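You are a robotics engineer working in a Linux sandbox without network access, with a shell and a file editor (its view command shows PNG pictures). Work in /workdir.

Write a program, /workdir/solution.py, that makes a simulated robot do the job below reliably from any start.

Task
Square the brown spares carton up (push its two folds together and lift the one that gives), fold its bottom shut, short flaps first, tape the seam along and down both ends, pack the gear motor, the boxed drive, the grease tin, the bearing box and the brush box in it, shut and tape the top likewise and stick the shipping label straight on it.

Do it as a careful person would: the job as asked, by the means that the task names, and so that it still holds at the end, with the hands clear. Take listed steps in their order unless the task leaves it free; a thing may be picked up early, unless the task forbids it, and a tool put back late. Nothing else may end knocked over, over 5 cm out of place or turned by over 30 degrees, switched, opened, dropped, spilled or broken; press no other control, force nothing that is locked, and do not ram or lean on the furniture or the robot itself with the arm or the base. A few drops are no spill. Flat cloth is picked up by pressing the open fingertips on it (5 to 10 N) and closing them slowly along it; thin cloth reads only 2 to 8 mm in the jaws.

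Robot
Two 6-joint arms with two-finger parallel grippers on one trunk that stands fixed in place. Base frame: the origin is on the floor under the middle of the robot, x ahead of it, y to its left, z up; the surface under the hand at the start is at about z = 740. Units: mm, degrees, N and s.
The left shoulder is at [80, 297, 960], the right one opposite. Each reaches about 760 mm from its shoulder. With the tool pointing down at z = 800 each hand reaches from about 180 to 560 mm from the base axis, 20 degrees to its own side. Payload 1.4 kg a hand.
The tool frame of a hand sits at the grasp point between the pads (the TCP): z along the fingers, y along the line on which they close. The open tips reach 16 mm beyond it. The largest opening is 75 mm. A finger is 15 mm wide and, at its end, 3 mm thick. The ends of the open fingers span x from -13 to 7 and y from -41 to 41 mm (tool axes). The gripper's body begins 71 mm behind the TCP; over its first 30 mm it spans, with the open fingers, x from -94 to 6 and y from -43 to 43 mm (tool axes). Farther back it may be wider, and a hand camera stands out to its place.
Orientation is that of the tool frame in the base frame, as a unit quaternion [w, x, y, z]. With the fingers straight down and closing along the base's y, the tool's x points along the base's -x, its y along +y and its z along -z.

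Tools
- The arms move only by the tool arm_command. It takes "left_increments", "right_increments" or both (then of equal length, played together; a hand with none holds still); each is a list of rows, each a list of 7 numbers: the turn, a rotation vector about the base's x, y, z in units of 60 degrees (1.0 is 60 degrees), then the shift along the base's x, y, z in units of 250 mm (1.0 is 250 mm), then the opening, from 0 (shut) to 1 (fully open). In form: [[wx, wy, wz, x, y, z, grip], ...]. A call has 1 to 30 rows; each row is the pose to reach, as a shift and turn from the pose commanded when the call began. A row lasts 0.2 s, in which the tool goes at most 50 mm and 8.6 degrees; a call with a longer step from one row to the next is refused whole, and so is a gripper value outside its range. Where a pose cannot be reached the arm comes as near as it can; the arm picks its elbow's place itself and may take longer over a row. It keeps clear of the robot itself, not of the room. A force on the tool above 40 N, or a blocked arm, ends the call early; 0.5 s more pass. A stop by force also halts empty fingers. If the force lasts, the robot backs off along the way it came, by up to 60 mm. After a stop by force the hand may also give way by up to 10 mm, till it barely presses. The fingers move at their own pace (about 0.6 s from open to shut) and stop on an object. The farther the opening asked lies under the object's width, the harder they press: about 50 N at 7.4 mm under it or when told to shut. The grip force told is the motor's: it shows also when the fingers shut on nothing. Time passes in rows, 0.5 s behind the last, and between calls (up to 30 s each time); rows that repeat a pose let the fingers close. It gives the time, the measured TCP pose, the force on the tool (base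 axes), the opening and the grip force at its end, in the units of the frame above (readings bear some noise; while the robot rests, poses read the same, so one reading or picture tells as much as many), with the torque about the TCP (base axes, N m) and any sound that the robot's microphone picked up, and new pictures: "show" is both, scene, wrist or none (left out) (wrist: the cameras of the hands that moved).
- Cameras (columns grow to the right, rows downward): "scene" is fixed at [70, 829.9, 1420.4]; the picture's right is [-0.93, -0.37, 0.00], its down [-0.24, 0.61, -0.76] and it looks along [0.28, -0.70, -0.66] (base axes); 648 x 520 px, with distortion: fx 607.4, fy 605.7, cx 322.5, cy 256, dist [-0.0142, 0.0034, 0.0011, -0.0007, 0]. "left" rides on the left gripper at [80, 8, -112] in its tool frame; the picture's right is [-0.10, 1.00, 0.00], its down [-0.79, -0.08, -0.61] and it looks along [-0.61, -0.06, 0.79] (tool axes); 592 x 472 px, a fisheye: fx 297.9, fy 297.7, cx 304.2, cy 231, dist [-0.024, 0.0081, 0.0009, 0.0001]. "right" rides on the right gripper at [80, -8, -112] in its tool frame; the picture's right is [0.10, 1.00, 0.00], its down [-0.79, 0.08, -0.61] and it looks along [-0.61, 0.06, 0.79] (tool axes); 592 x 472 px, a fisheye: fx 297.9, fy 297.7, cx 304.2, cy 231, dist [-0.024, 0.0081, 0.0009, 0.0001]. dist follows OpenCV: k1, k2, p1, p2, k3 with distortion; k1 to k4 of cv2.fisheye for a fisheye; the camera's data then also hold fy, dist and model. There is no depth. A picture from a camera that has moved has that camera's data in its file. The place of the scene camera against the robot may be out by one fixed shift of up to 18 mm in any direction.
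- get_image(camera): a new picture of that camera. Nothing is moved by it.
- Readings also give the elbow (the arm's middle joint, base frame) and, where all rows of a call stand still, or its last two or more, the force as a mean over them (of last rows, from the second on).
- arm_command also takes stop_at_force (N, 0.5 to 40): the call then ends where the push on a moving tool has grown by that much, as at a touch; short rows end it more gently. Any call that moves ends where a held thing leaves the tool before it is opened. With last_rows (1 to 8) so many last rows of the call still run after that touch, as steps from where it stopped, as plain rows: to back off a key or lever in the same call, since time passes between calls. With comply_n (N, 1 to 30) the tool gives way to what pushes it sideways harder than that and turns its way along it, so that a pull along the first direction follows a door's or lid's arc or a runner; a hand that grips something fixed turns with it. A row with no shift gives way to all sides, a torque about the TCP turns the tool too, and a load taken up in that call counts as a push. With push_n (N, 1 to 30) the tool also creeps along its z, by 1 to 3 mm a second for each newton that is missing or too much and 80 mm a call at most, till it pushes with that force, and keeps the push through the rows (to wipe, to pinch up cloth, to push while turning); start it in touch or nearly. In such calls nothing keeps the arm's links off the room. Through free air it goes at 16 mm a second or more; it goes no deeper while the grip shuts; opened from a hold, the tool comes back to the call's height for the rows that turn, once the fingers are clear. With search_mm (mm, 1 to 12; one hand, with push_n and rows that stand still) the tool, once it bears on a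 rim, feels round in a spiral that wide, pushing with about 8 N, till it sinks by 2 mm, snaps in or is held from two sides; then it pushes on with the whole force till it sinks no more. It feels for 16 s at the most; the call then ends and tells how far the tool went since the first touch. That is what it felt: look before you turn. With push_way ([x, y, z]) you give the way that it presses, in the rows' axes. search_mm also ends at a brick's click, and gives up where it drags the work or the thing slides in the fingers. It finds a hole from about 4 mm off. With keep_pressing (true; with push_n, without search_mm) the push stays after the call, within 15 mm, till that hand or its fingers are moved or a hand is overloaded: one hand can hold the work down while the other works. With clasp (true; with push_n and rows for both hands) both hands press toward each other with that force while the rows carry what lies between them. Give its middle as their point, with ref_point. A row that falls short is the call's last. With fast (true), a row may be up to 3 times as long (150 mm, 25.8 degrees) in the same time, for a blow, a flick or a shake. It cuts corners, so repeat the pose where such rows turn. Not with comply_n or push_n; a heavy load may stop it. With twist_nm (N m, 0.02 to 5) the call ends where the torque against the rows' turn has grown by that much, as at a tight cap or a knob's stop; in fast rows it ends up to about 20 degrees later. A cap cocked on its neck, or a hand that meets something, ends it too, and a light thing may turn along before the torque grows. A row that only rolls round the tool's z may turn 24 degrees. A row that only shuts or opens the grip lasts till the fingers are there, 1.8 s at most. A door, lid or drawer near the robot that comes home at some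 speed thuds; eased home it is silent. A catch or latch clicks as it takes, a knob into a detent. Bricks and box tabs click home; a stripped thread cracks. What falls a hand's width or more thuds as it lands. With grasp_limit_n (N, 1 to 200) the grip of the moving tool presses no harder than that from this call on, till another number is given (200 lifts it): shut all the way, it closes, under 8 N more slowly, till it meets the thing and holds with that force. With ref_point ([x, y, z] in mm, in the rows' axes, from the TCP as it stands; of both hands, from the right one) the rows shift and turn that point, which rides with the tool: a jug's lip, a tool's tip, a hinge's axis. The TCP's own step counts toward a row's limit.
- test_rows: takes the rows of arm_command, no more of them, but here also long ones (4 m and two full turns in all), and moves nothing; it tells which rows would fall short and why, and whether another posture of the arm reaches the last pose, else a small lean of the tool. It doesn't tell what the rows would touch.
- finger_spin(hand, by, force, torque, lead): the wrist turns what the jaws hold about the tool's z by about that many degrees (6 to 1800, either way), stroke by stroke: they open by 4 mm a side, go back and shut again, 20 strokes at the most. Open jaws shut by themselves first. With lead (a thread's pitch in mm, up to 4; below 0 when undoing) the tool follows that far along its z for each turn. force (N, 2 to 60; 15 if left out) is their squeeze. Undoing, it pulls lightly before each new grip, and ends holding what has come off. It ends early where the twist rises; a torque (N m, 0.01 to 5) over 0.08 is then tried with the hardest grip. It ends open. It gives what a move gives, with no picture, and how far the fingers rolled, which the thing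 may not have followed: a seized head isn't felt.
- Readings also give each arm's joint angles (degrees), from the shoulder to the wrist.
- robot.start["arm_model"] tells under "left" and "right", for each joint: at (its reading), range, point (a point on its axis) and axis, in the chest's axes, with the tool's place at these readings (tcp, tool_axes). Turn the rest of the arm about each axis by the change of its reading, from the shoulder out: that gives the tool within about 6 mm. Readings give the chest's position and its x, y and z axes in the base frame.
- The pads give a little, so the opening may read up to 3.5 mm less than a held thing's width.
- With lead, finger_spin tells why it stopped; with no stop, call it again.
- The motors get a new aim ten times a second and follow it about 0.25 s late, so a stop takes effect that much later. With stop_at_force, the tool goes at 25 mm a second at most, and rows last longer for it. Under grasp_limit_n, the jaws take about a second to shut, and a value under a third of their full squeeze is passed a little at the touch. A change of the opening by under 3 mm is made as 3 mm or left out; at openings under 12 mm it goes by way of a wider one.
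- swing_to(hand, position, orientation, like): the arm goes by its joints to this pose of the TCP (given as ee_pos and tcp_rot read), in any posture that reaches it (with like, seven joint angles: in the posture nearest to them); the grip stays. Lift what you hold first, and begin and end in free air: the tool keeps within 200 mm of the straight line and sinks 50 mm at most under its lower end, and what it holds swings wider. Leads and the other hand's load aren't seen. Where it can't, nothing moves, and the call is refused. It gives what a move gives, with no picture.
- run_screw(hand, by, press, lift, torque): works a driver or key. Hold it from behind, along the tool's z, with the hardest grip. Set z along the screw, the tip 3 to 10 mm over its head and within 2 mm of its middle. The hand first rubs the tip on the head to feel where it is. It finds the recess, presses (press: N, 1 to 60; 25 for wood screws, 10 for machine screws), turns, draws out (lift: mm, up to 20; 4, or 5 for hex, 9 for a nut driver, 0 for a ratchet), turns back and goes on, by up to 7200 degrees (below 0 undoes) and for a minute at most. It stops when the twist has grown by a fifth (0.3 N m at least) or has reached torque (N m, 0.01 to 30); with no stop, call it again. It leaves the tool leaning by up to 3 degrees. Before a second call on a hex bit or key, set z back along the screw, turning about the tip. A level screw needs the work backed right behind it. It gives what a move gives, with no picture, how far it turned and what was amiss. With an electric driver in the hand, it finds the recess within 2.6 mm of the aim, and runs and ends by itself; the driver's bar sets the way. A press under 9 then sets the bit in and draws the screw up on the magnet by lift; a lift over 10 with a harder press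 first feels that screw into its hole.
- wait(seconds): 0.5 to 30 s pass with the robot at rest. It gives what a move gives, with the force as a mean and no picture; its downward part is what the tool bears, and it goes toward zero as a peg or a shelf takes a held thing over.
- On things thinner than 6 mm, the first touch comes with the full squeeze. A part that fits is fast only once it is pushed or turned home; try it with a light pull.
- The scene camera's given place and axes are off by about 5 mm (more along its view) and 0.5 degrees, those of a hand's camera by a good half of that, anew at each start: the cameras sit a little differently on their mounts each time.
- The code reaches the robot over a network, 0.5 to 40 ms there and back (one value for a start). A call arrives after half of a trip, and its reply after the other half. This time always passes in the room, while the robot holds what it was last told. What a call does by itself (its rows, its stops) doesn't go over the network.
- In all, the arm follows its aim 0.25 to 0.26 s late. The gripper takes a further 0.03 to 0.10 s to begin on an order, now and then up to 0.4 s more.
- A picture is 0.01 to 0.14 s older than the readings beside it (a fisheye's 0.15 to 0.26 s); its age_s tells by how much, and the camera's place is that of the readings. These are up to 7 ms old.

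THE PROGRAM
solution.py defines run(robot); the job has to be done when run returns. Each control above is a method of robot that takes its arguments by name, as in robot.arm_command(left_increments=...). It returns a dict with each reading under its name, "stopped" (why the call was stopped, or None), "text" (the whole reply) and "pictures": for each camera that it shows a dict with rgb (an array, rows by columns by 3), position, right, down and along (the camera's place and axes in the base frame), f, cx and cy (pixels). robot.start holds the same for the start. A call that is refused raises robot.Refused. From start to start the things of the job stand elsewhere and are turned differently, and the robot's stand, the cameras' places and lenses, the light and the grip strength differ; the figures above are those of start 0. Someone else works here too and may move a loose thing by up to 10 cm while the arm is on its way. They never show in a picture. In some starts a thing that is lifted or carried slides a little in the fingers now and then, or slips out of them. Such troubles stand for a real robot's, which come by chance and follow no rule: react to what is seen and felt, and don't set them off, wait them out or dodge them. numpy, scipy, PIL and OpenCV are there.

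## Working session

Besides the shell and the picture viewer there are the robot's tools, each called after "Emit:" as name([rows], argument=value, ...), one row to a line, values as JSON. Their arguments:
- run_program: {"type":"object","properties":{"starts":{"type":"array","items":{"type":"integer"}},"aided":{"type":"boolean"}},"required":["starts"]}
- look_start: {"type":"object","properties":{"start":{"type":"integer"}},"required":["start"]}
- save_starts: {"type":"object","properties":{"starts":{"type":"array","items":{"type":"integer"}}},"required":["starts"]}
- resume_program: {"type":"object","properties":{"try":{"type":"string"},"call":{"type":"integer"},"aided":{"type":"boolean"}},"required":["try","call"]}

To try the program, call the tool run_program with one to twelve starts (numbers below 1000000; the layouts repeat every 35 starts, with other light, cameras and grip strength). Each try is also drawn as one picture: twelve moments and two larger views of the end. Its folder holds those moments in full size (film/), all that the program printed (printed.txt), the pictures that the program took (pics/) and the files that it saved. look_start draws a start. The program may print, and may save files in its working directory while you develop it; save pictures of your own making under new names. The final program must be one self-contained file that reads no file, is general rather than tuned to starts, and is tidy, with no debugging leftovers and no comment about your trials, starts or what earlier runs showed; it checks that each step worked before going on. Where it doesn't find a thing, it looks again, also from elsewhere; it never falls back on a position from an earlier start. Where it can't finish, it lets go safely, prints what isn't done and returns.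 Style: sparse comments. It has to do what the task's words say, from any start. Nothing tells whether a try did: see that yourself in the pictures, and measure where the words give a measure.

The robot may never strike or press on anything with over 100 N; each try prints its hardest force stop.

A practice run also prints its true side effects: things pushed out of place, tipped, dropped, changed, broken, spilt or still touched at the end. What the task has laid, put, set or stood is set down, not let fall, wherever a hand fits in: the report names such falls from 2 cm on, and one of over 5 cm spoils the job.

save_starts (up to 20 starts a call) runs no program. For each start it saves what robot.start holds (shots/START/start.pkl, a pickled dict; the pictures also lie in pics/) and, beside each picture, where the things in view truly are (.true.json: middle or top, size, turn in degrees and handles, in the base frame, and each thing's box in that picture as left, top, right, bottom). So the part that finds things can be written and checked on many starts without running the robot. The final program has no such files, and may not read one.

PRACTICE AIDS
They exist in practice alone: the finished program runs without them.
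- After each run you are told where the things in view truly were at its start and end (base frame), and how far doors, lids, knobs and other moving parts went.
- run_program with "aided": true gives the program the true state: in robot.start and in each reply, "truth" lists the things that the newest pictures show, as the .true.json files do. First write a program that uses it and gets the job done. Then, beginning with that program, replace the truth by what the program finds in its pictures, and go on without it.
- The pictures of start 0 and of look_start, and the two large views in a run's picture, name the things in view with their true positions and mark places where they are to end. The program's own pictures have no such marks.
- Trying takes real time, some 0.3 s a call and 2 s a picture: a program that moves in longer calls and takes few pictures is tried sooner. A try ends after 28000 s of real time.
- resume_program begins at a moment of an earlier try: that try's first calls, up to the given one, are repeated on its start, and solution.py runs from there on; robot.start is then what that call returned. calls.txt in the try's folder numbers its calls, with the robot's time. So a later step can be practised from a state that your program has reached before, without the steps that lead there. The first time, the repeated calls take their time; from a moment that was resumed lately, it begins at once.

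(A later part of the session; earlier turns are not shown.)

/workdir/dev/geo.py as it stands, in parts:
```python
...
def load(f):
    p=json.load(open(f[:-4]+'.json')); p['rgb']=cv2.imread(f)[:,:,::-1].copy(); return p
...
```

```bash
cd /workdir/dev; cat rs.py dry.py mont.py geo.py lay.py top.py camerr.py; cat s10.py; ls ../runs | tail -5; ls ../runs/052_start5; ls ../shots/5 ../shots/5/pics
```

```text
#!/usr/bin/env python3
# rs.py RUN TAG [k]: writes resume.py for the k-th snapshot with that tag, prints the call number
import sys,glob,pickle
d=glob.glob('/workdir/runs/%s*'%sys.argv[1])[0]; L=pickle.load(open(d+'/log.pkl','rb')); C=pickle.load(open(d+'/cmds.pkl','rb'))
e=[l for l in L if l[1]==sys.argv[2]][int(sys.argv[3]) if len(sys.argv)>3 else -1]; t=e[3]['time_s']
c=[x for x in C if x[0]<=t+1e-6]
open('/workdir/dev/resume.py','w').write('RESUME = %r\n'%(c[-1][1] if c else {}))
pickle.dump(e[3],open('/tmp/resume_state.pkl','wb'))
print(d.split('/')[-1],'call',[l.split()[0] for l in open(d+'/calls.txt') if abs(float(l.split()[1])-t)<.06 and 'get_image' in l][-1])
# dry run of solution.py with an ideal robot: dry.py RUN (starts from the last logged state of that run)
import sys,pickle,json,glob,numpy as np,importlib.util
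from scipy.spatial.transform import Rotation as Rot
if sys.argv[1:]==['r']: st=pickle.load(open('/tmp/resume_state.pkl','rb'))
elif len(sys.argv)>1:
    st=dict(pickle.load(open(glob.glob('/workdir/runs/%s*/log.pkl'%sys.argv[1])[0],'rb'))[int(sys.argv[2]) if len(sys.argv)>2 else -1][3])
else:
    st=pickle.load(open('/workdir/shots/5/start.pkl','rb')); st['truth']=json.load(open('/workdir/shots/5/pics/000_scene.true.json'))['things']
class R:
    Refused=RuntimeError
    def __init__(s):
        s.start=dict(st); s.s=dict(s.start); s.s['text']=''; s.s['stopped']=None; s.s['pictures']=dict(scene=0,left=0,right=0)
    def arm_command(s,**k):
        for h in('left','right'):
            r=k.get(h+'_increments')
            if r:
                A=np.vstack([np.zeros(7),r]); assert len(r)<=30
                assert np.linalg.norm(np.diff(A[:,3:6],axis=0),axis=1).max()*250<=50
                r=r[-1]; q=s.s[h+'_tcp_rot']; Q=(Rot.from_rotvec(np.radians(60)*np.array(r[:3]))*Rot.from_quat([*q[1:],q[0]])).as_quat()
                s.s[h+'_tcp_rot']=[Q[3],*Q[:3]]; s.s[h+'_ee_pos']=list(np.array(s.s[h+'_ee_pos'])+250*np.array(r[3:6])); s.s[h+'_opening']=75*r[6]; n=len(A)
        s.s['time_s']+=n*.2+.3
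        return dict(s.s)
    def get_image(s,camera): return dict(s.s)
    def wait(s,seconds): return dict(s.s)
sp=importlib.util.spec_from_file_location('sol','/workdir/solution.py'); m=importlib.util.module_from_spec(sp); sp.loader.exec_module(m)
import os; os.chdir('/tmp'); m.RESUME={}; m.run(R())
#!/usr/bin/env python3
import sys,cv2,glob,numpy as np,os
# usage: mont.py run cols scale [ids...]
run=sys.argv[1]
if run=='last': run=sorted(glob.glob('/workdir/runs/*'),key=lambda s:(int(os.path.basename(s).split('_')[0]),s))[-1]
elif not os.path.isdir(run): run=sorted(glob.glob('/workdir/runs/%s*'%run))[-1]
cols=int(sys.argv[2]); sc=float(sys.argv[3])
fs=sorted(glob.glob(run+'/pics/*.png'))
if len(sys.argv)>4:
    o=[]
    for a in sys.argv[4:]:
        if ':' in a: 
            i,j=a.split(':'); o+=fs[int(i) if i else None:int(j) if j else None]
        else: o+=[f for f in fs if os.path.basename(f).startswith(a) or os.path.basename(f)[:-4].endswith('_'+a)]
    fs=o
ims=[]
for f in fs:
    im=cv2.imread(f)
    if 'scene' not in os.path.basename(f): im=im[::-1,::-1]
    im=cv2.resize(im,(int(600*sc),int(480*sc)),interpolation=cv2.INTER_CUBIC if sc>1 else cv2.INTER_AREA)
    cv2.putText(im,os.path.basename(f)[:-4],(4,16),0,.55,(0,255,255),1)
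    ims.append(im)
while len(ims)%cols: ims.append(ims[0]*0)
cv2.imwrite('/tmp/m.png',np.vstack([np.hstack(ims[i:i+cols]) for i in range(0,len(ims),cols)]))
print(run,len(fs))
import json,cv2,numpy as np,glob,os
from camerr import proj
def load(f):
    p=json.load(open(f[:-4]+'.json')); p['rgb']=cv2.imread(f)[:,:,::-1].copy(); return p
def rays(p,uv):
    uv=np.asarray(uv,float).reshape(-1,2); R=np.array([p['right'],p['down'],p['along']]).T
    x=(uv[:,0]-p['cx'])/p['f']; y=(uv[:,1]-p['cy'])/p['fy']; k=p['dist']
    if p['model']=='fisheye':
        td=np.hypot(x,y); th=td.copy()
        for _ in range(8): th=td/(1+k[0]*th**2+k[1]*th**4+k[2]*th**6+k[3]*th**8)
        s=np.sin(th)/np.maximum(td,1e-9); d=np.c_[x*s,y*s,np.cos(th)]
    else:
        u=cv2.undistortPoints(uv.reshape(-1,1,2),np.array([[p['f'],0,p['cx']],[0,p['fy'],p['cy']],[0,0,1]]),np.array(k,float)).reshape(-1,2); d=np.c_[u,np.ones(len(u))]
    return d@R.T
def onz(p,uv,z):
    d=rays(p,uv); o=np.array(p['position']); return o+d*((z-o[2])/d[:,2])[:,None]
def warp(p,o,ex,ey,w,h,s=1.0):
    u,v=np.meshgrid(np.arange(int(w*s))/s,np.arange(int(h*s))/s)
    P=np.asarray(o,float)+u.reshape(-1,1)*np.asarray(ex,float)+v.reshape(-1,1)*np.asarray(ey,float)
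    m=proj(p,P).reshape(*u.shape,2).astype(np.float32)
    return cv2.remap(p['rgb'],m[...,0],m[...,1],cv2.INTER_CUBIC)
def top(p,z=740,x=(150,1100),y=(-700,700),s=1.0,grid=100):
    im=warp(p,(x[1],y[1],z),(0,-1,0),(-1,0,0),y[1]-y[0],x[1]-x[0],s).copy()
    if grid:
        for X in range(-(-x[0]//grid)*grid,x[1],grid):
            for Y in range(-(-y[0]//grid)*grid,y[1],grid):
                c=(int((y[1]-Y)*s),int((x[1]-X)*s)); cv2.drawMarker(im,c,(255,0,255),0,6)
            cv2.putText(im,str(X),(0,int((x[1]-X)*s)),0,.45,(255,255,0),1)
        for Y in range(-(-y[0]//grid)*grid,y[1],grid): cv2.putText(im,str(Y),(int((y[1]-Y)*s)-10,12),0,.45,(255,255,0),1)
    return im
def show(im,f='/tmp/m.png'): cv2.imwrite(f,im[:,:,::-1])
import json,glob,cv2,numpy as np
def things(n):
    o={}
    for f in glob.glob('/workdir/shots/%d/pics/*.true.json'%n):
        for t in json.load(open(f))['things']: o[t['name']]=t
    return o
if __name__=='__main__':
    ims=[]
    for n in range(35):
        T=things(n); im=np.full((170,280,3),255,np.uint8)
        P=lambda p:(int(140-p[1]*.2),int(175-p[0]*.2))
        def rect(c,s,yaw,col):
            a=np.radians(yaw); e=np.array([np.cos(a),np.sin(a)]); m=np.array([-e[1],e[0]])
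            cv2.polylines(im,[np.array([P(np.array(c[:2])+i*e*s[0]/2+j*m*s[1]/2) for i,j in((1,1),(1,-1),(-1,-1),(-1,1))])],True,col,1)
        for k,t in T.items():
            if k=='brown spares carton':
                a=np.radians(t['yaw']); rect(np.array(t['centre'][:2])+80*np.array([np.cos(a),np.sin(a)]),(390,261),t['yaw'],(0,90,160))
            elif 'carton' not in k and 'size' in t and k!='shipping label':
                rect(t['centre'],t['size'],t['yaw'],(0,0,255) if 'gun' in k else (0,0,0) if 'feed' in k else (0,160,0))
        for s in(1,-1): cv2.circle(im,P((60,300*s)),3,(255,0,0),-1)
        cv2.drawMarker(im,P((400,0)),(255,0,255),0,8)
        c=json.load(open('/workdir/shots/%d/pics/000_scene.json'%n))
        cv2.putText(im,'%d %s'%(n,np.round(np.array(c['position'])/10).astype(int)),(2,12),0,.4,(0,0,0),1); im[-1]=0; im[:,-1]=0
        ims.append(im)
    cv2.imwrite('/tmp/m.png',np.vstack([np.hstack(ims[i:i+5]) for i in range(0,35,5)]))
import sys,pickle,cv2,numpy as np
from geo import *
ims=[]
for n in map(int,sys.argv[1:]):
    st=pickle.load(open('/workdir/shots/%d/start.pkl'%n,'rb')); c=st['pictures']['scene']
    xs,ys=np.meshgrid(np.arange(900,-50,-3.),np.arange(700,-700,-3.),indexing='ij')
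    P=np.stack([xs,ys,0*xs+740],-1).reshape(-1,3)
    R=np.array([c['right'],c['down'],c['along']]); q=(P-np.array(c['position']))@R.T
    u=(c['f']*q[:,0]/q[:,2]+c['cx']).reshape(xs.shape); v=(c['f']*q[:,1]/q[:,2]+c['cy']).reshape(xs.shape)
    im=cv2.remap(np.ascontiguousarray(c['rgb'][...,::-1]),u.astype('f'),v.astype('f'),1)
    for x in (200,300,400,500,600): cv2.line(im,(0,(900-x)//3),(12,(900-x)//3),(0,255,255)); cv2.drawMarker(im,(233,(900-x)//3),(0,255,255),0,6)
    cv2.putText(im,str(n),(4,16),0,.6,(0,255,255),2); ims.append(im)
cv2.imwrite('/tmp/m.png',np.vstack([np.hstack(ims[i:i+3]) for i in range(0,len(ims),3)]))
import json,pickle,numpy as np,cv2
from scipy.optimize import least_squares
from scipy.spatial.transform import Rotation as Rot
def proj(p,P,R=None,t=None):
    if R is None: R=np.array([p['right'],p['down'],p['along']]).T; t=np.array(p['position'])
    X=(np.asarray(P,float)-t)@R
    if p['model']=='fisheye':
        r=np.hypot(X[:,0],X[:,1]); th=np.arctan2(r,X[:,2]); k=p['dist']
        td=th*(1+k[0]*th**2+k[1]*th**4+k[2]*th**6+k[3]*th**8); s=td/np.maximum(r,1e-9)
        return np.c_[p['f']*X[:,0]*s+p['cx'],p['fy']*X[:,1]*s+p['cy']]
    x,y=X[:,0]/X[:,2],X[:,1]/X[:,2]; r2=x*x+y*y; k=p['dist']; a=1+k[0]*r2+k[1]*r2**2+k[4]*r2**3
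    return np.c_[p['f']*(x*a+2*k[2]*x*y+k[3]*(r2+2*x*x))+p['cx'],p['fy']*(y*a+k[2]*(r2+2*y*y)+2*k[3]*x*y)+p['cy']]
def corners(t):
    s=np.array(t['size'])/2; a=np.radians(t['yaw']); R=np.array([[np.cos(a),-np.sin(a),0],[np.sin(a),np.cos(a),0],[0,0,1]])
    return np.array([[i,j,k] for i in(-1,1) for j in(-1,1) for k in(-1,1)])*s@R.T+t['centre']
if __name__=='__main__':
  for i in range(0,37,2):
    s=pickle.load(open(f'shots/{i}/start.pkl','rb'))
    for c in ['scene','left','right']:
        p=s['pictures'][c]; H,W=p['rgb'].shape[:2]
        th=[t for t in json.load(open(f'shots/{i}/pics/000_{c}.true.json'))['things'] if 'box' in t and 'size' in t and len(t['size'])==3 and t['name']!='red tape gun']
        R0=np.array([p['right'],p['down'],p['along']]).T; t0=np.array(p['position'])
        def res(v):
            R=Rot.from_rotvec(v[:3]).as_matrix()@R0; o=[]
            for t in th:
                u=proj(p,corners(t),R,t0+v[3:]); b=np.r_[u.min(0),u.max(0)]; B=np.array(t['box'])
                ok=(B>1)&(B<np.array([W,H,W,H])-2)
                o+=list((b-B)[ok])
            return np.r_[o,v[3:]*0.02]
        if len(th)<3: continue
        r=least_squares(res,np.zeros(6),loss='soft_l1')
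        print(i,c,len(th),'rms0 %.1f rms %.1f'%(np.sqrt(np.mean(res(np.zeros(6))**2)),np.sqrt(np.mean(r.fun**2))),np.round(np.degrees(r.x[:3]),1),np.round(r.x[3:],1))
import sys,time; sys.path.insert(0,'/workdir/src')
from core import *
def walls(c, az, top=925):
    u, v = heading(az), heading(az+90)
    return [block(c + s*116.7*u, az, (3.5,167,top-744)) for s in (1,-1)] + [block(c + s*81.7*v, az, (237,3.5,top-740)) for s in (1,-1)]
def plan(hand, c, az, at, flip, z=785, op=58, show=False):
    u, v = heading(az), heading(az+90); W = walls(c, az); P = c + at[0]*u + at[1]*v + z*Z
    t = np.array([0,.2,.4,.6,.8,1])[:,None]
    balls = np.vstack([hand_balls(op), [(x,y,22,10) for x in (-20,20) for y in (-15,15)]])
    def poses(x):
        a = x[:,None,:3] + t**1.5*x[:,None,3:6]
        R = rot(Z, az + flip + a[...,2]) @ rot(X, a[...,1]) @ rot(Y, a[...,0]) @ frame(-Z, X)
        return P + t*(200*Z + x[:,None,6:7]*u + x[:,None,7:8]*v), R
    def score(x):
        p, R = poses(x); return ease(hand, p, R, balls, W).min(1) - .03*np.abs(x[:,:3]).sum(1)
    x, s = search(score, [-35,-14,-25,-30,-35,-30,-50,-40], [10,14,25,30,35,30,50,40], rounds=9)
    p, R = poses(x[None]); q, room = joints_for(hand, p, R)
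    return '%3d(r%d %d,%d,%d)' % (ease(hand, p, R, balls, W).min(), room.min(), *x[:3])
if __name__ == '__main__':
  for cx, cy, az in ((360,0,90),(440,0,90),(440,80,90),(420,80,60),(460,80,60),(400,0,0)):
    for flip in (0,180):
        print(cx, cy, az, flip, end=': ')
        for lane in (28,-28):
            print(' '.join(plan('left', vec(cx,cy,0), az, (uu*(1 if flip==0 else -1), lane), flip) for uu in (0,30,55)), end=' | ')
        print()
048_start5
049_start5
050_start5
051_start5
052_start5
calls.txt
cmds.pkl
film
film.png
log.pkl
pics
printed.txt
solution.py
../shots/5:
pics
start.pkl

../shots/5/pics:
000_left.json
000_left.png
000_left.true.json
000_right.json
000_right.png
000_right.true.json
000_scene.json
000_scene.png
000_scene.true.json
```

View /workdir/start0/pics/000_scene.png

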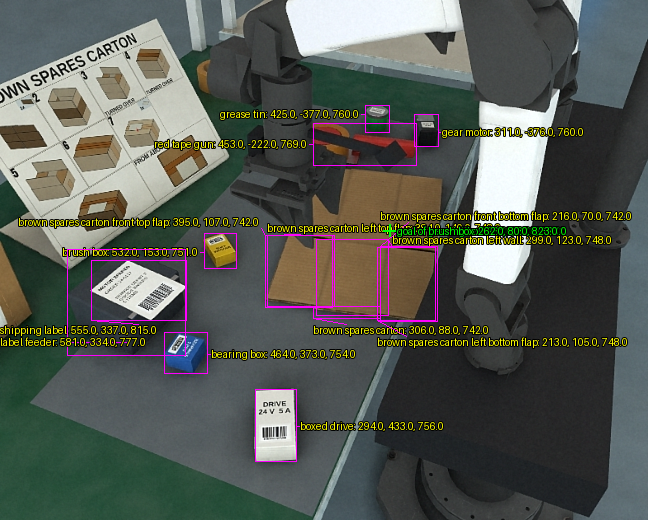

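```bash
cd /workdir/dev; python3 lay.py; python3 - <<'E'
import json
for t in json.load(open('/workdir/shots/5/pics/000_scene.true.json'))['things']:
    t.pop('box',None); print(t)
E
```

```text
{'name': 'brown spares carton', 'centre': [385.0, 80.0, 742.0], 'size': [230.0, 101.0, 4.0], 'yaw': -90.0, 'tilt': 0, 'foot_top_z': [740.0, 743.0]}
{'name': 'gear motor', 'centre': [311.0, -405.0, 760.0], 'size': [40.0, 92.0, 40.0], 'yaw': -94.0, 'tilt': 0, 'foot_top_z': [740.0, 780.0]}
{'name': 'brown spares carton inside', 'top': [340.0, 80.0, 823.0], 'size': [218.0, 148.0], 'yaw': -90.0}
{'name': 'boxed drive', 'centre': [587.0, 87.0, 756.0], 'size': [50.0, 85.0, 32.0], 'yaw': -173.0, 'tilt': 0, 'foot_top_z': [740.0, 772.0]}
{'name': 'grease tin', 'centre': [374.0, -472.0, 760.0], 'size': [50.0, 50.0, 40.0], 'yaw': 178.0, 'tilt': 0, 'foot_top_z': [740.0, 780.0]}
{'name': 'bearing box', 'centre': [252.0, 440.0, 754.0], 'size': [42.0, 42.0, 28.0], 'yaw': -60.0, 'tilt': 0, 'foot_top_z': [740.0, 768.0]}
{'name': 'brush box', 'centre': [502.0, 400.0, 751.0], 'size': [36.0, 56.0, 22.0], 'yaw': -91.0, 'tilt': 0, 'foot_top_z': [740.0, 762.0]}
{'name': 'shipping label', 'centre': [505.0, 295.0, 815.0], 'size': [76.0, 114.0, 0.0], 'yaw': -90.0, 'tilt': 0, 'foot_top_z': [814.0, 816.0]}
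{'name': 'label feeder', 'centre': [531.0, 295.0, 777.0], 'size': [120.0, 118.0, 75.0], 'yaw': -90.0, 'tilt': 0, 'foot_top_z': [740.0, 815.0]}
{'name': 'brown spares carton left wall', 'centre': [385.0, 115.0, 748.0], 'moves': 'turns', 'axis': [-1.0, 0.0, 0.0], 'pivot': [385.0, 35.0, 749.0], 'now': 2.0, 'shut_open': [90.0, 0.0]}
{'name': 'red tape gun', 'centre': [409.0, -296.0, 769.0], 'size': [307.0, 125.0, 58.0], 'yaw': 10.0, 'tilt': 0, 'foot_top_z': [740.0, 798.0], 'handles': [[320.0, -329.0, 769.0]]}
{'name': 'brown spares carton left bottom flap', 'centre': [298.0, 115.0, 748.0], 'handles': [[265.0, 89.0, 749.0]], 'moves': 'turns', 'axis': [0.0, -1.0, 0.03], 'pivot': [338.0, 115.0, 748.0], 'now': 0.0, 'shut_open': [90.0, 0.0]}
{'name': 'brown spares carton left top flap', 'centre': [472.0, 115.0, 748.0], 'handles': [[505.0, 115.0, 748.0]], 'moves': 'turns', 'axis': [0.0, 1.0, -0.03], 'pivot': [432.0, 115.0, 748.0], 'now': 0.0, 'shut_open': [90.0, 0.0]}
{'name': 'brown spares carton front bottom flap', 'centre': [294.0, 80.0, 742.0], 'handles': [[261.0, 117.0, 742.0]], 'moves': 'turns', 'axis': [0.0, 1.0, 0.0], 'pivot': [334.0, 80.0, 742.0], 'now': 0.0, 'shut_open': [90.0, 0.0]}
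{'name': 'brown spares carton front top flap', 'centre': [476.0, 80.0, 742.0], 'handles': [[509.0, 80.0, 742.0]], 'moves': 'turns', 'axis': [0.0, -1.0, 0.0], 'pivot': [436.0, 80.0, 742.0], 'now': 0.0, 'shut_open': [90.0, 0.0]}
{'name': 'brown spares carton right bottom flap', 'centre': [298.0, -115.0, 745.0], 'handles': [[265.0, -89.0, 744.0]], 'moves': 'turns', 'axis': [0.0, 1.0, -0.03], 'pivot': [338.0, -115.0, 745.0], 'now': -0.0, 'shut_open': [90.0, 0.0]}
```

View /tmp/m.png

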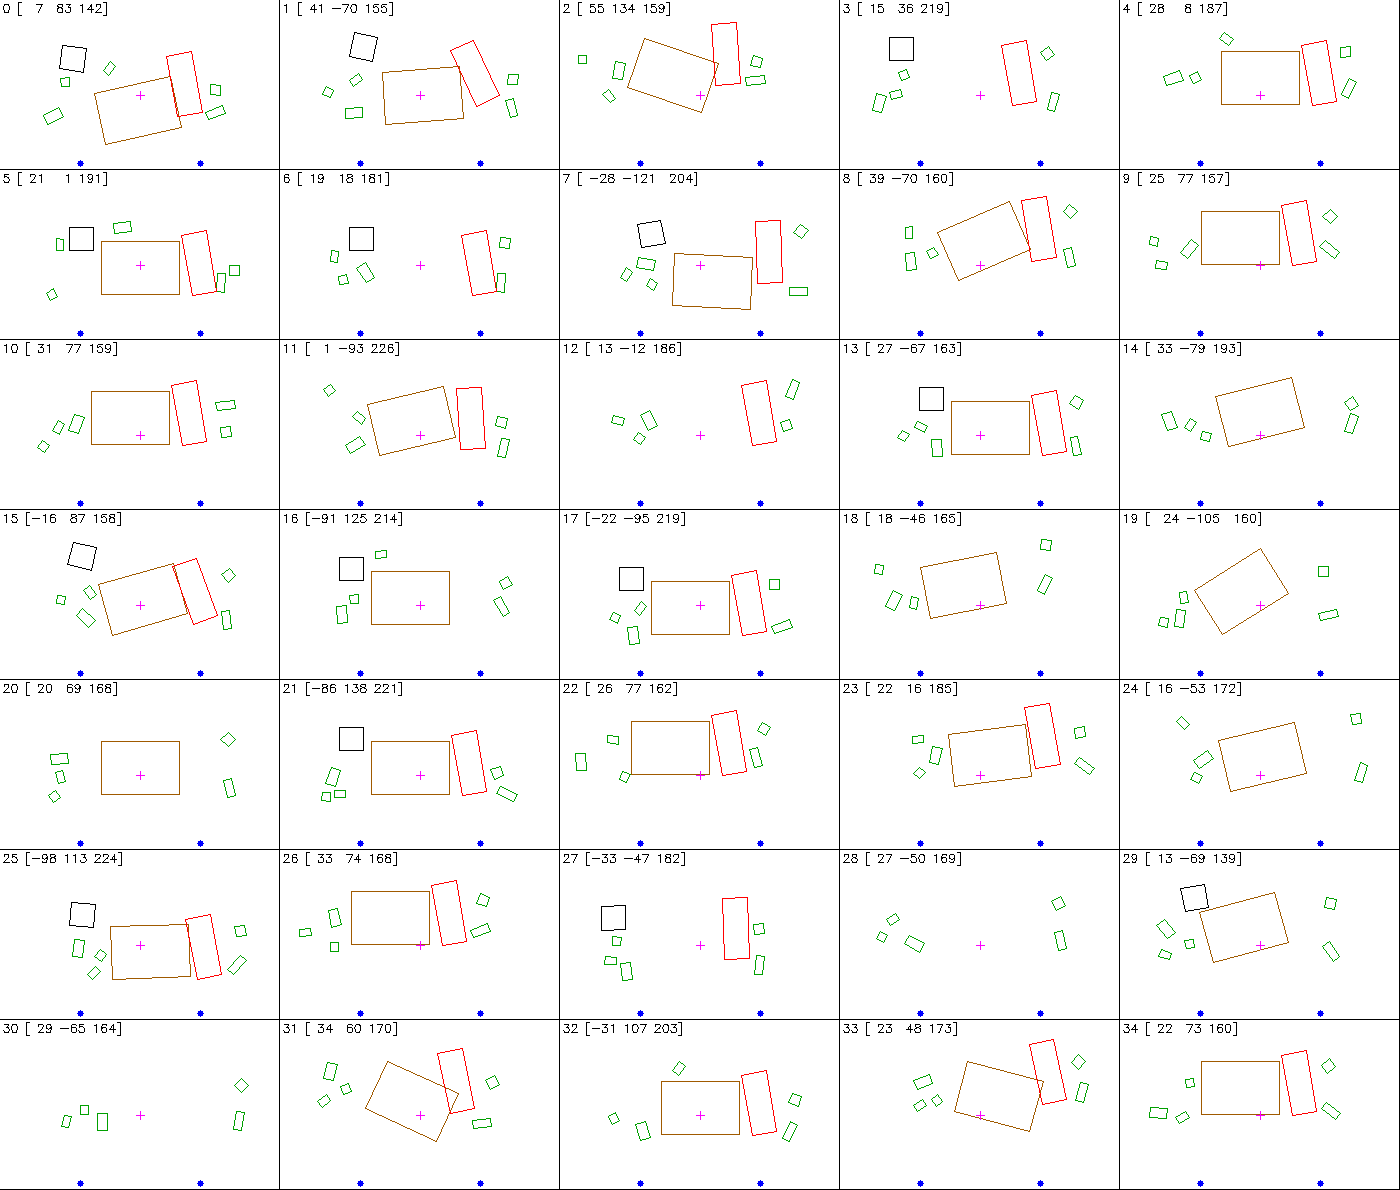

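```bash
cd /workdir; ls runs/052_start5/pics | head; grep -h "dp=" runs/0[0-3]*/printed.txt | awk 'NR%9==0' | cut -c1-150 | head -24; cat start0/pics/000_left.json; python3 - <<'E'
import cv2,numpy as np
a=[cv2.imread('/workdir/shots/%d/pics/000_%s.png'%(n,h)) for n,h in ((5,'left'),(5,'right'),(22,'left'),(22,'right'))]
cv2.imwrite('/tmp/m.png',np.vstack([np.hstack(a[:2]),np.hstack(a[2:])]))
E
```

```text
316_scene.json
316_scene.png
317_scene.json
317_scene.png
320_scene.json
320_scene.png
322_scene.json
322_scene.png
324_scene.json
324_scene.png
[7]  t=7.8 l p=[ 301.1  249.4 1001. ] dp=[ 1.1 -0.6  1. ] dr=[-0.2 -0.3 -0. ] F=[-0.4  0.  -0.4] T=[-0.01, -0.01, 0.01] open=74.9 ff=0 q=[10, 4, 96, 8
[17]  t=23.7 r p=[ 389.6 -201.   952.7] dp=[-10.4  -1.    2.7] dr=[-0.1 -2.7 -0. ] F=[-0.7 -0.7 -0.6] T=[-0.02, 0.01, 0.0] open=74.9 ff=0 q=[15, 23, 8
[13]  t=21.2 r p=[ 277.7 -336.8  851.7] dp=[0. 0. 0.] dr=[0. 0. 0.] F=[-0.3  0.4 -1.2] T=[-0.02, -0.03, 0.01] open=0.0 ff=40 q=[-6, 6, 129, 45, 90, -1
[10]  t=16.9 r p=[ 316.8 -330.8  877.9] dp=[-28.2  -5.8  17.9] dr=[ 0.6 -0.3  0.3] F=[-1.   0.8 -4.4] T=[-0.1, 0.38, 0.01] open=21.8 ff=52 q=[-5, 11, 
[1]  t=3.2 r p=[ 387.6 -213.4  776.4] dp=[2.6 2.7 5.9] dr=[ 0.3 -0.5  0.3] F=[-2.7  0.5  2.8] T=[-0.08, -0.15, 0.06] open=0.0 ff=40 q=[7, 36, 107, 34,
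[11]  t=11.1 l p=[388.4 219.1 789.1] dp=[ 3.4 17.9 38. ] dr=[-0.9  1.4  3.5] F=[-10.   12.4  23.4] T=[0.77, -1.68, 1.1] open=0.0 ff=39 q=[-3, 39, 107,
[4]  t=9.1 r p=[ 378.8 -169.2  857.8] dp=[-1.2  0.8 -2.2] dr=[-0.2  0.2  0. ] F=[-2.1 -1.1  0.3] T=[-0.02, 0.0, -0.03] open=75.0 ff=0 q=[29, 26, 102, 
[3]  t=5.6 l p=[351.8 213.1 754.6] dp=[0. 0. 0.] dr=[0. 0. 0.] F=[-0.5 -0.6  2.1] T=[0.03, -0.01, -0.01] open=9.8 ff=0 q=[-2, 30, 157, -48, 60, 21]
[13]  t=13.6 r p=[ 395.1 -145.9  867.8] dp=[  44.3 -101.6  -28.5] dr=[-18.8  -4.1 -20.7] F=[  0.1 -27.5   8.1] T=[-0.21, 0.0, -0.03] open=0.0 ff=40 q=
[9]  t=10.9 l p=[368.8 201.4 752.2] dp=[11.8 13.8  1.6] dr=[ 2.  -2.4  2.1] F=[-0.9  6.5  3.1] T=[0.04, -0.01, 0.01] open=0.0 ff=40 q=[-2, 34, 151, -4
[17]  t=14.7 r p=[ 343.7 -194.9  755.1] dp=[-17.2 -56.3 -18. ] dr=[-12.4   4.6  -4.4] F=[ -4.7 -20.   13.9] T=[-0.06, 0.06, 0.04] open=0.0 ff=40 q=[8,
[4]  t=9.4 l p=[356.6 220.  782.9] dp=[ 1.6  5.1 -0.9] dr=[ 0.6 -0.1  0.8] F=[-2.   3.6  5. ] T=[0.16, -0.59, 0.35] open=0.0 ff=40 q=[-4, 35, 116, 31,
[13]  t=14.8 r p=[ 354.9 -153.3  814.8] dp=[ 1.  -2.9 -1.4] dr=[-0.9 -0.3 -0.1] F=[1.4 0.1 0.5] T=[-0.04, 0.01, 0.02] open=0.0 ff=40 q=[9, 29, 116, 30
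[1]  t=3.0 l p=[341.4 221.7 777.6] dp=[0.  1.8 0.3] dr=[ 0.1 -0.2  0.2] F=[1.2 0.4 1.3] T=[0.02, 0.05, -0.03] open=0.0 ff=40 q=[-7, 22, 149, -16, 57, 
[9]  t=11.4 r p=[ 343.  -202.8  767.5] dp=[  7.1 -24.5 -12.9] dr=[-6.6 -0.8 -2.9] F=[ 0.3 -7.4  0.5] T=[-0.16, 0.05, -0.07] open=0.0 ff=40 q=[1, 22, 1
[7]  t=12.5 l p=[344.1 207.6 750. ] dp=[6.6 2.8 3.7] dr=[-0.3 -1.4  0.5] F=[-0.4  3.6  4.5] T=[0.02, 0.0, 0.04] open=0.0 ff=39 q=[-4, 30, 149, -26, 59
[2]  t=3.9 r p=[ 359.4 -323.2  761.6] dp=[ 1.6 -0.9  2.6] dr=[-0.2 -0.2  0. ] F=[-0.2 -0.6  1.1] T=[0.01, 0.02, -0.01] open=60.0 ff=0 q=[-8, 17, 155, 
[9] lam 45 t=24.9 r p=[329.5 -60.2 922.7] dp=[42.8 20.  59.5] dr=[ 10.6 -24.4   6.1] F=[ 2.   0.7 10.8] T=[0.32, -1.6, -0.03] open=22.6 ff=52 q=[15, 1
[7]  t=14.0 r p=[ 572.5 -235.8  803.6] dp=[-0.1 -0.6  2.5] dr=[ 0.3 -0.2  0.1] F=[-1.4 -0.4 -0.3] T=[0.02, 0.04, 0.01] open=0.0 ff=40 q=[12, 47, 82, 2
[6]  t=15.1 r p=[ 326.8 -185.6  935.4] dp=[-24.  -95.9  36.3] dr=[-22.9   6.9   0.7] F=[ -1.  -16.1   8.2] T=[-0.09, -0.09, -0.23] open=0.0 ff=40 q=[4
[17]  t=49.7 l p=[352.  107.5 755.7] dp=[ 0.8  0.4 -0.1] dr=[-0.3  0.1  0.4] F=[-0.5  0.5  0. ] T=[0.04, 0.02, 0.03] open=0.0 ff=40 q=[19, 29, 140, -1
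[8] down t=98.5 r p=[ 356.5 -119.6  910.5] dp=[ 1.7  1.2 25.3] dr=[ 2.8  1.2 -2.1] F=[-2.9 -4.   8.3] T=[-0.07, 0.03, 0.02] open=0.0 ff=40 q=[3, 39, 1
{"position": [224.5, 259.5, 1066.5], "right": [0.0969, 0.9953, 0.0], "down": [0.789, -0.0769, 0.6097], "along": [0.6068, -0.059, -0.7927], "f": 297.9, "cx": 304.2, "cy": 231.0, "fy": 297.7, "dist": [-0.024, 0.0081, 0.0009, 0.0001], "model": "fisheye", "age_s": 0.206}
```

View /tmp/m.png

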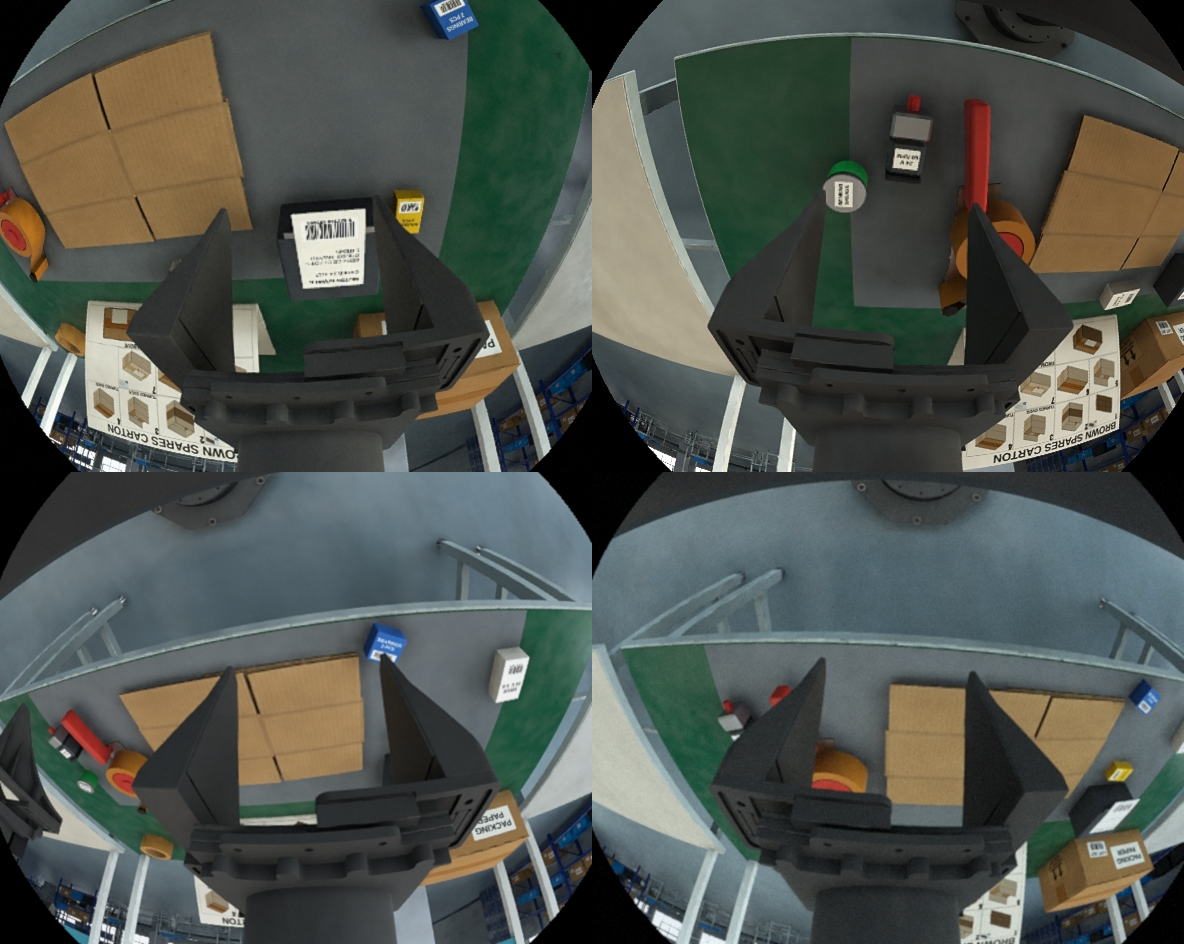

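```bash
cd /workdir; sed -n '/^def run/,$p' runs/024*/solution.py; cat runs/024*/printed.txt | cut -c1-170 | head -40; sed -n '/^def run/,$p' runs/030*/solution.py; cut -c1-200 runs/030*/printed.txt | head -20; cd dev; python3 mont.py 024 4 .5 0:12
```

```text
def run(robot):
    b = Bot(robot)
    at, RL, RR, A = open_up(b)
    R2 = rot(X, -22) @ down(0, 25)
    both(b, [at(*s) for s in [(45,5),(60,4),(75,3),(90,3)]], speed=60); carton(b, '90')
    both(b, [at(th,0) for th in (75,60,45,30,20)], speed=60); carton(b, 'rel')
    both(b, [at(th,4) for th in (30,45,60,75,90)], speed=60); carton(b, '90')
    b.take(robot.wait(seconds=25))
    both(b, [at(th,0) for th in (75,60,45,30,20)], speed=60); carton(b, 'rel after 25 s')
    both(b, [at(*s) for s in [(30,4),(45,4),(60,4),(75,3),(90,3),(90,3,0),(90,3,0,100,0,slerp(RR,R2,.8)),(100,2,0,100,3,R2)]], speed=60); carton(b)
    b.move(left=[tip(A + vec(-20,-50,50), RL), tip(vec(320,300,900), RL)]); carton(b)
    for th in range(110, 171, 20):
        b.move(right=[at(th, 1, 0, 100, 3, R2)[1]], speed=50, hold=1); carton(b)
    b.move(right=[at(th, 0, 0, 100, 0, R2)[1] for th in range(170, 80, -10)], speed=60); carton(b)
    p, R = b.cmd['right']
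    b.move(right=[(p + vec(0,-80,40), R)]); carton(b)
    b.take(robot.wait(seconds=5)); carton(b)
    b.save()
h 7.939325203720273 d -18.58468239527508
   CARTON 90 c=[387.0, 86.0, 743.0] yaw=-90.0 tilt=1 bbf=0 bw=87 fbf=0 lbf=0 ltf=0 lw=92 rbf=0 rw=92
   CARTON rel c=[387.0, 87.0, 742.0] yaw=-90.0 tilt=0 bbf=0 bw=159 fbf=0 lbf=0 lw=20 rbf=0 rw=20
   CARTON 90 c=[387.0, 85.0, 743.0] yaw=-90.0 tilt=1 bbf=0 bw=85 fbf=0 lbf=0 ltf=0 lw=94 rbf=0 rw=94
   CARTON rel after 25 s c=[387.0, 87.0, 742.0] yaw=-91.0 tilt=0 bbf=0 bw=160 fbf=0 lbf=0 lw=20 rbf=0 rw=20
   CARTON  c=[388.0, -9.0, 744.0] yaw=-88.0 tilt=1 bbf=0 bw=82 fbf=0 lbf=0 ltf=0 lw=97 rbf=0 rw=97
   CARTON  c=[388.0, -9.0, 742.0] yaw=-88.0 tilt=0 bbf=0 btf=0 bw=82 fbf=0 lbf=0 rbf=0 rtf=0 rw=98
   CARTON  c=[388.0, -9.0, 742.0] yaw=-88.0 tilt=0 bbf=0 btf=0 bw=70 fbf=0 lbf=0 rbf=0 rtf=0 rw=109
   CARTON  c=[389.0, -12.0, 742.0] yaw=-87.0 tilt=0 bbf=0 btf=0 bw=45 fbf=0 ftf=0 rbf=0 rtf=0 rw=135
   CARTON  c=[389.0, -12.0, 742.0] yaw=-87.0 tilt=0 bbf=0 btf=0 bw=45 fbf=0 ftf=0 rbf=0 rtf=0 rw=135
   CARTON  c=[389.0, -12.0, 742.0] yaw=-87.0 tilt=0 bbf=0 btf=0 bw=45 fbf=0 ftf=0 rbf=0 rtf=0 rw=135
   CARTON  c=[389.0, -17.0, 742.0] yaw=-87.0 tilt=0 bbf=0 btf=0 bw=87 fbf=0 lbf=0 rbf=0 rtf=0 rw=93
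   CARTON  c=[389.0, -17.0, 742.0] yaw=-87.0 tilt=0 bbf=0 btf=0 bw=89 lbf=0 rbf=0 rtf=0 rw=90
   CARTON  c=[389.0, -17.0, 742.0] yaw=-87.0 tilt=0 bbf=0 btf=0 bw=89 lbf=0 rbf=0 rtf=0 rw=90
def run(robot):
    b = Bot(robot)
    c, A = cpose(carton(b))
    b.move(right=[tip(vec(330,-230,1000), down(30,30))])
    stand_up(b, c, A, vec(370,0,0), -150)
    b.save()
   CARTON  c=[389.0, -17.0, 742.0] yaw=-87.0 tilt=0 bbf=0 btf=0 bw=89 lbf=0 lw=90 rbf=0 rtf=0 rw=90
fork [90.9]  c [393. -14. 824.] e1 [ 0.03 -1.    0.01] e2 [ 1.    0.03 -0.  ] L [-316.  -64.   76.] R [  -4. -111.   68.] [ 0. -1. -0.] [-0. -2.  2.]
31 [89.4] bb=-1 fb=1 c [461.  -9. 867.] e1 [-0. -1. -0.] e2 [ 0.91 -0.   -0.41] L [-309. -142.  -32.] R [  -2. -105.   95.] [-1. -0.  0.] [-0. -1. -0.]
pinch [88.9] bb=-5 fb=1 c [459.  -8. 869.] e1 [ 0. -1.  0.] e2 [ 0.89  0.   -0.45] L [-309. -136.  -37.] R [  -1. -105.   96.] [ 1.  0. -0.] [-1.  0. -1.]
2.7
50 [87.9] bb=-1 fb=1 c [405.  39. 902.] e1 [-0.51 -0.86  0.05] e2 [ 0.53 -0.36 -0.77] L [-181. -136. -157.] R [  -0. -110.   86.] [ 0.  0. -0.] [-2. -3. -2.]
70 [87.9] bb=-1 fb=1 c [347.  38. 904.] e1 [-0.88 -0.47  0.07] e2 [ 0.12 -0.36 -0.92] L [-100.  -92. -227.] R [   1. -108.   83.] [-1. -0.  0.] [-0. -1. -2.]
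90 [89.4] fb=1 c [378.   8. 875.] e1 [-0.88 -0.48  0.03] e2 [-0.03 -0.01 -1.  ] L [ -89.  -24. -285.] R [  -1. -106.   81.] [ 0. -0.  0.] [1. 1. 2.]
free [88.8] bb=-1 fb=1 c [376.   6. 871.] e1 [-0.87 -0.48  0.  ] e2 [-0. -0. -1.] L [ -94.  -27. -285.] R [  24. -139.   84.] [0. 0. 0.] [-2. -1. -2.]
/workdir/runs/024_start5 12
```

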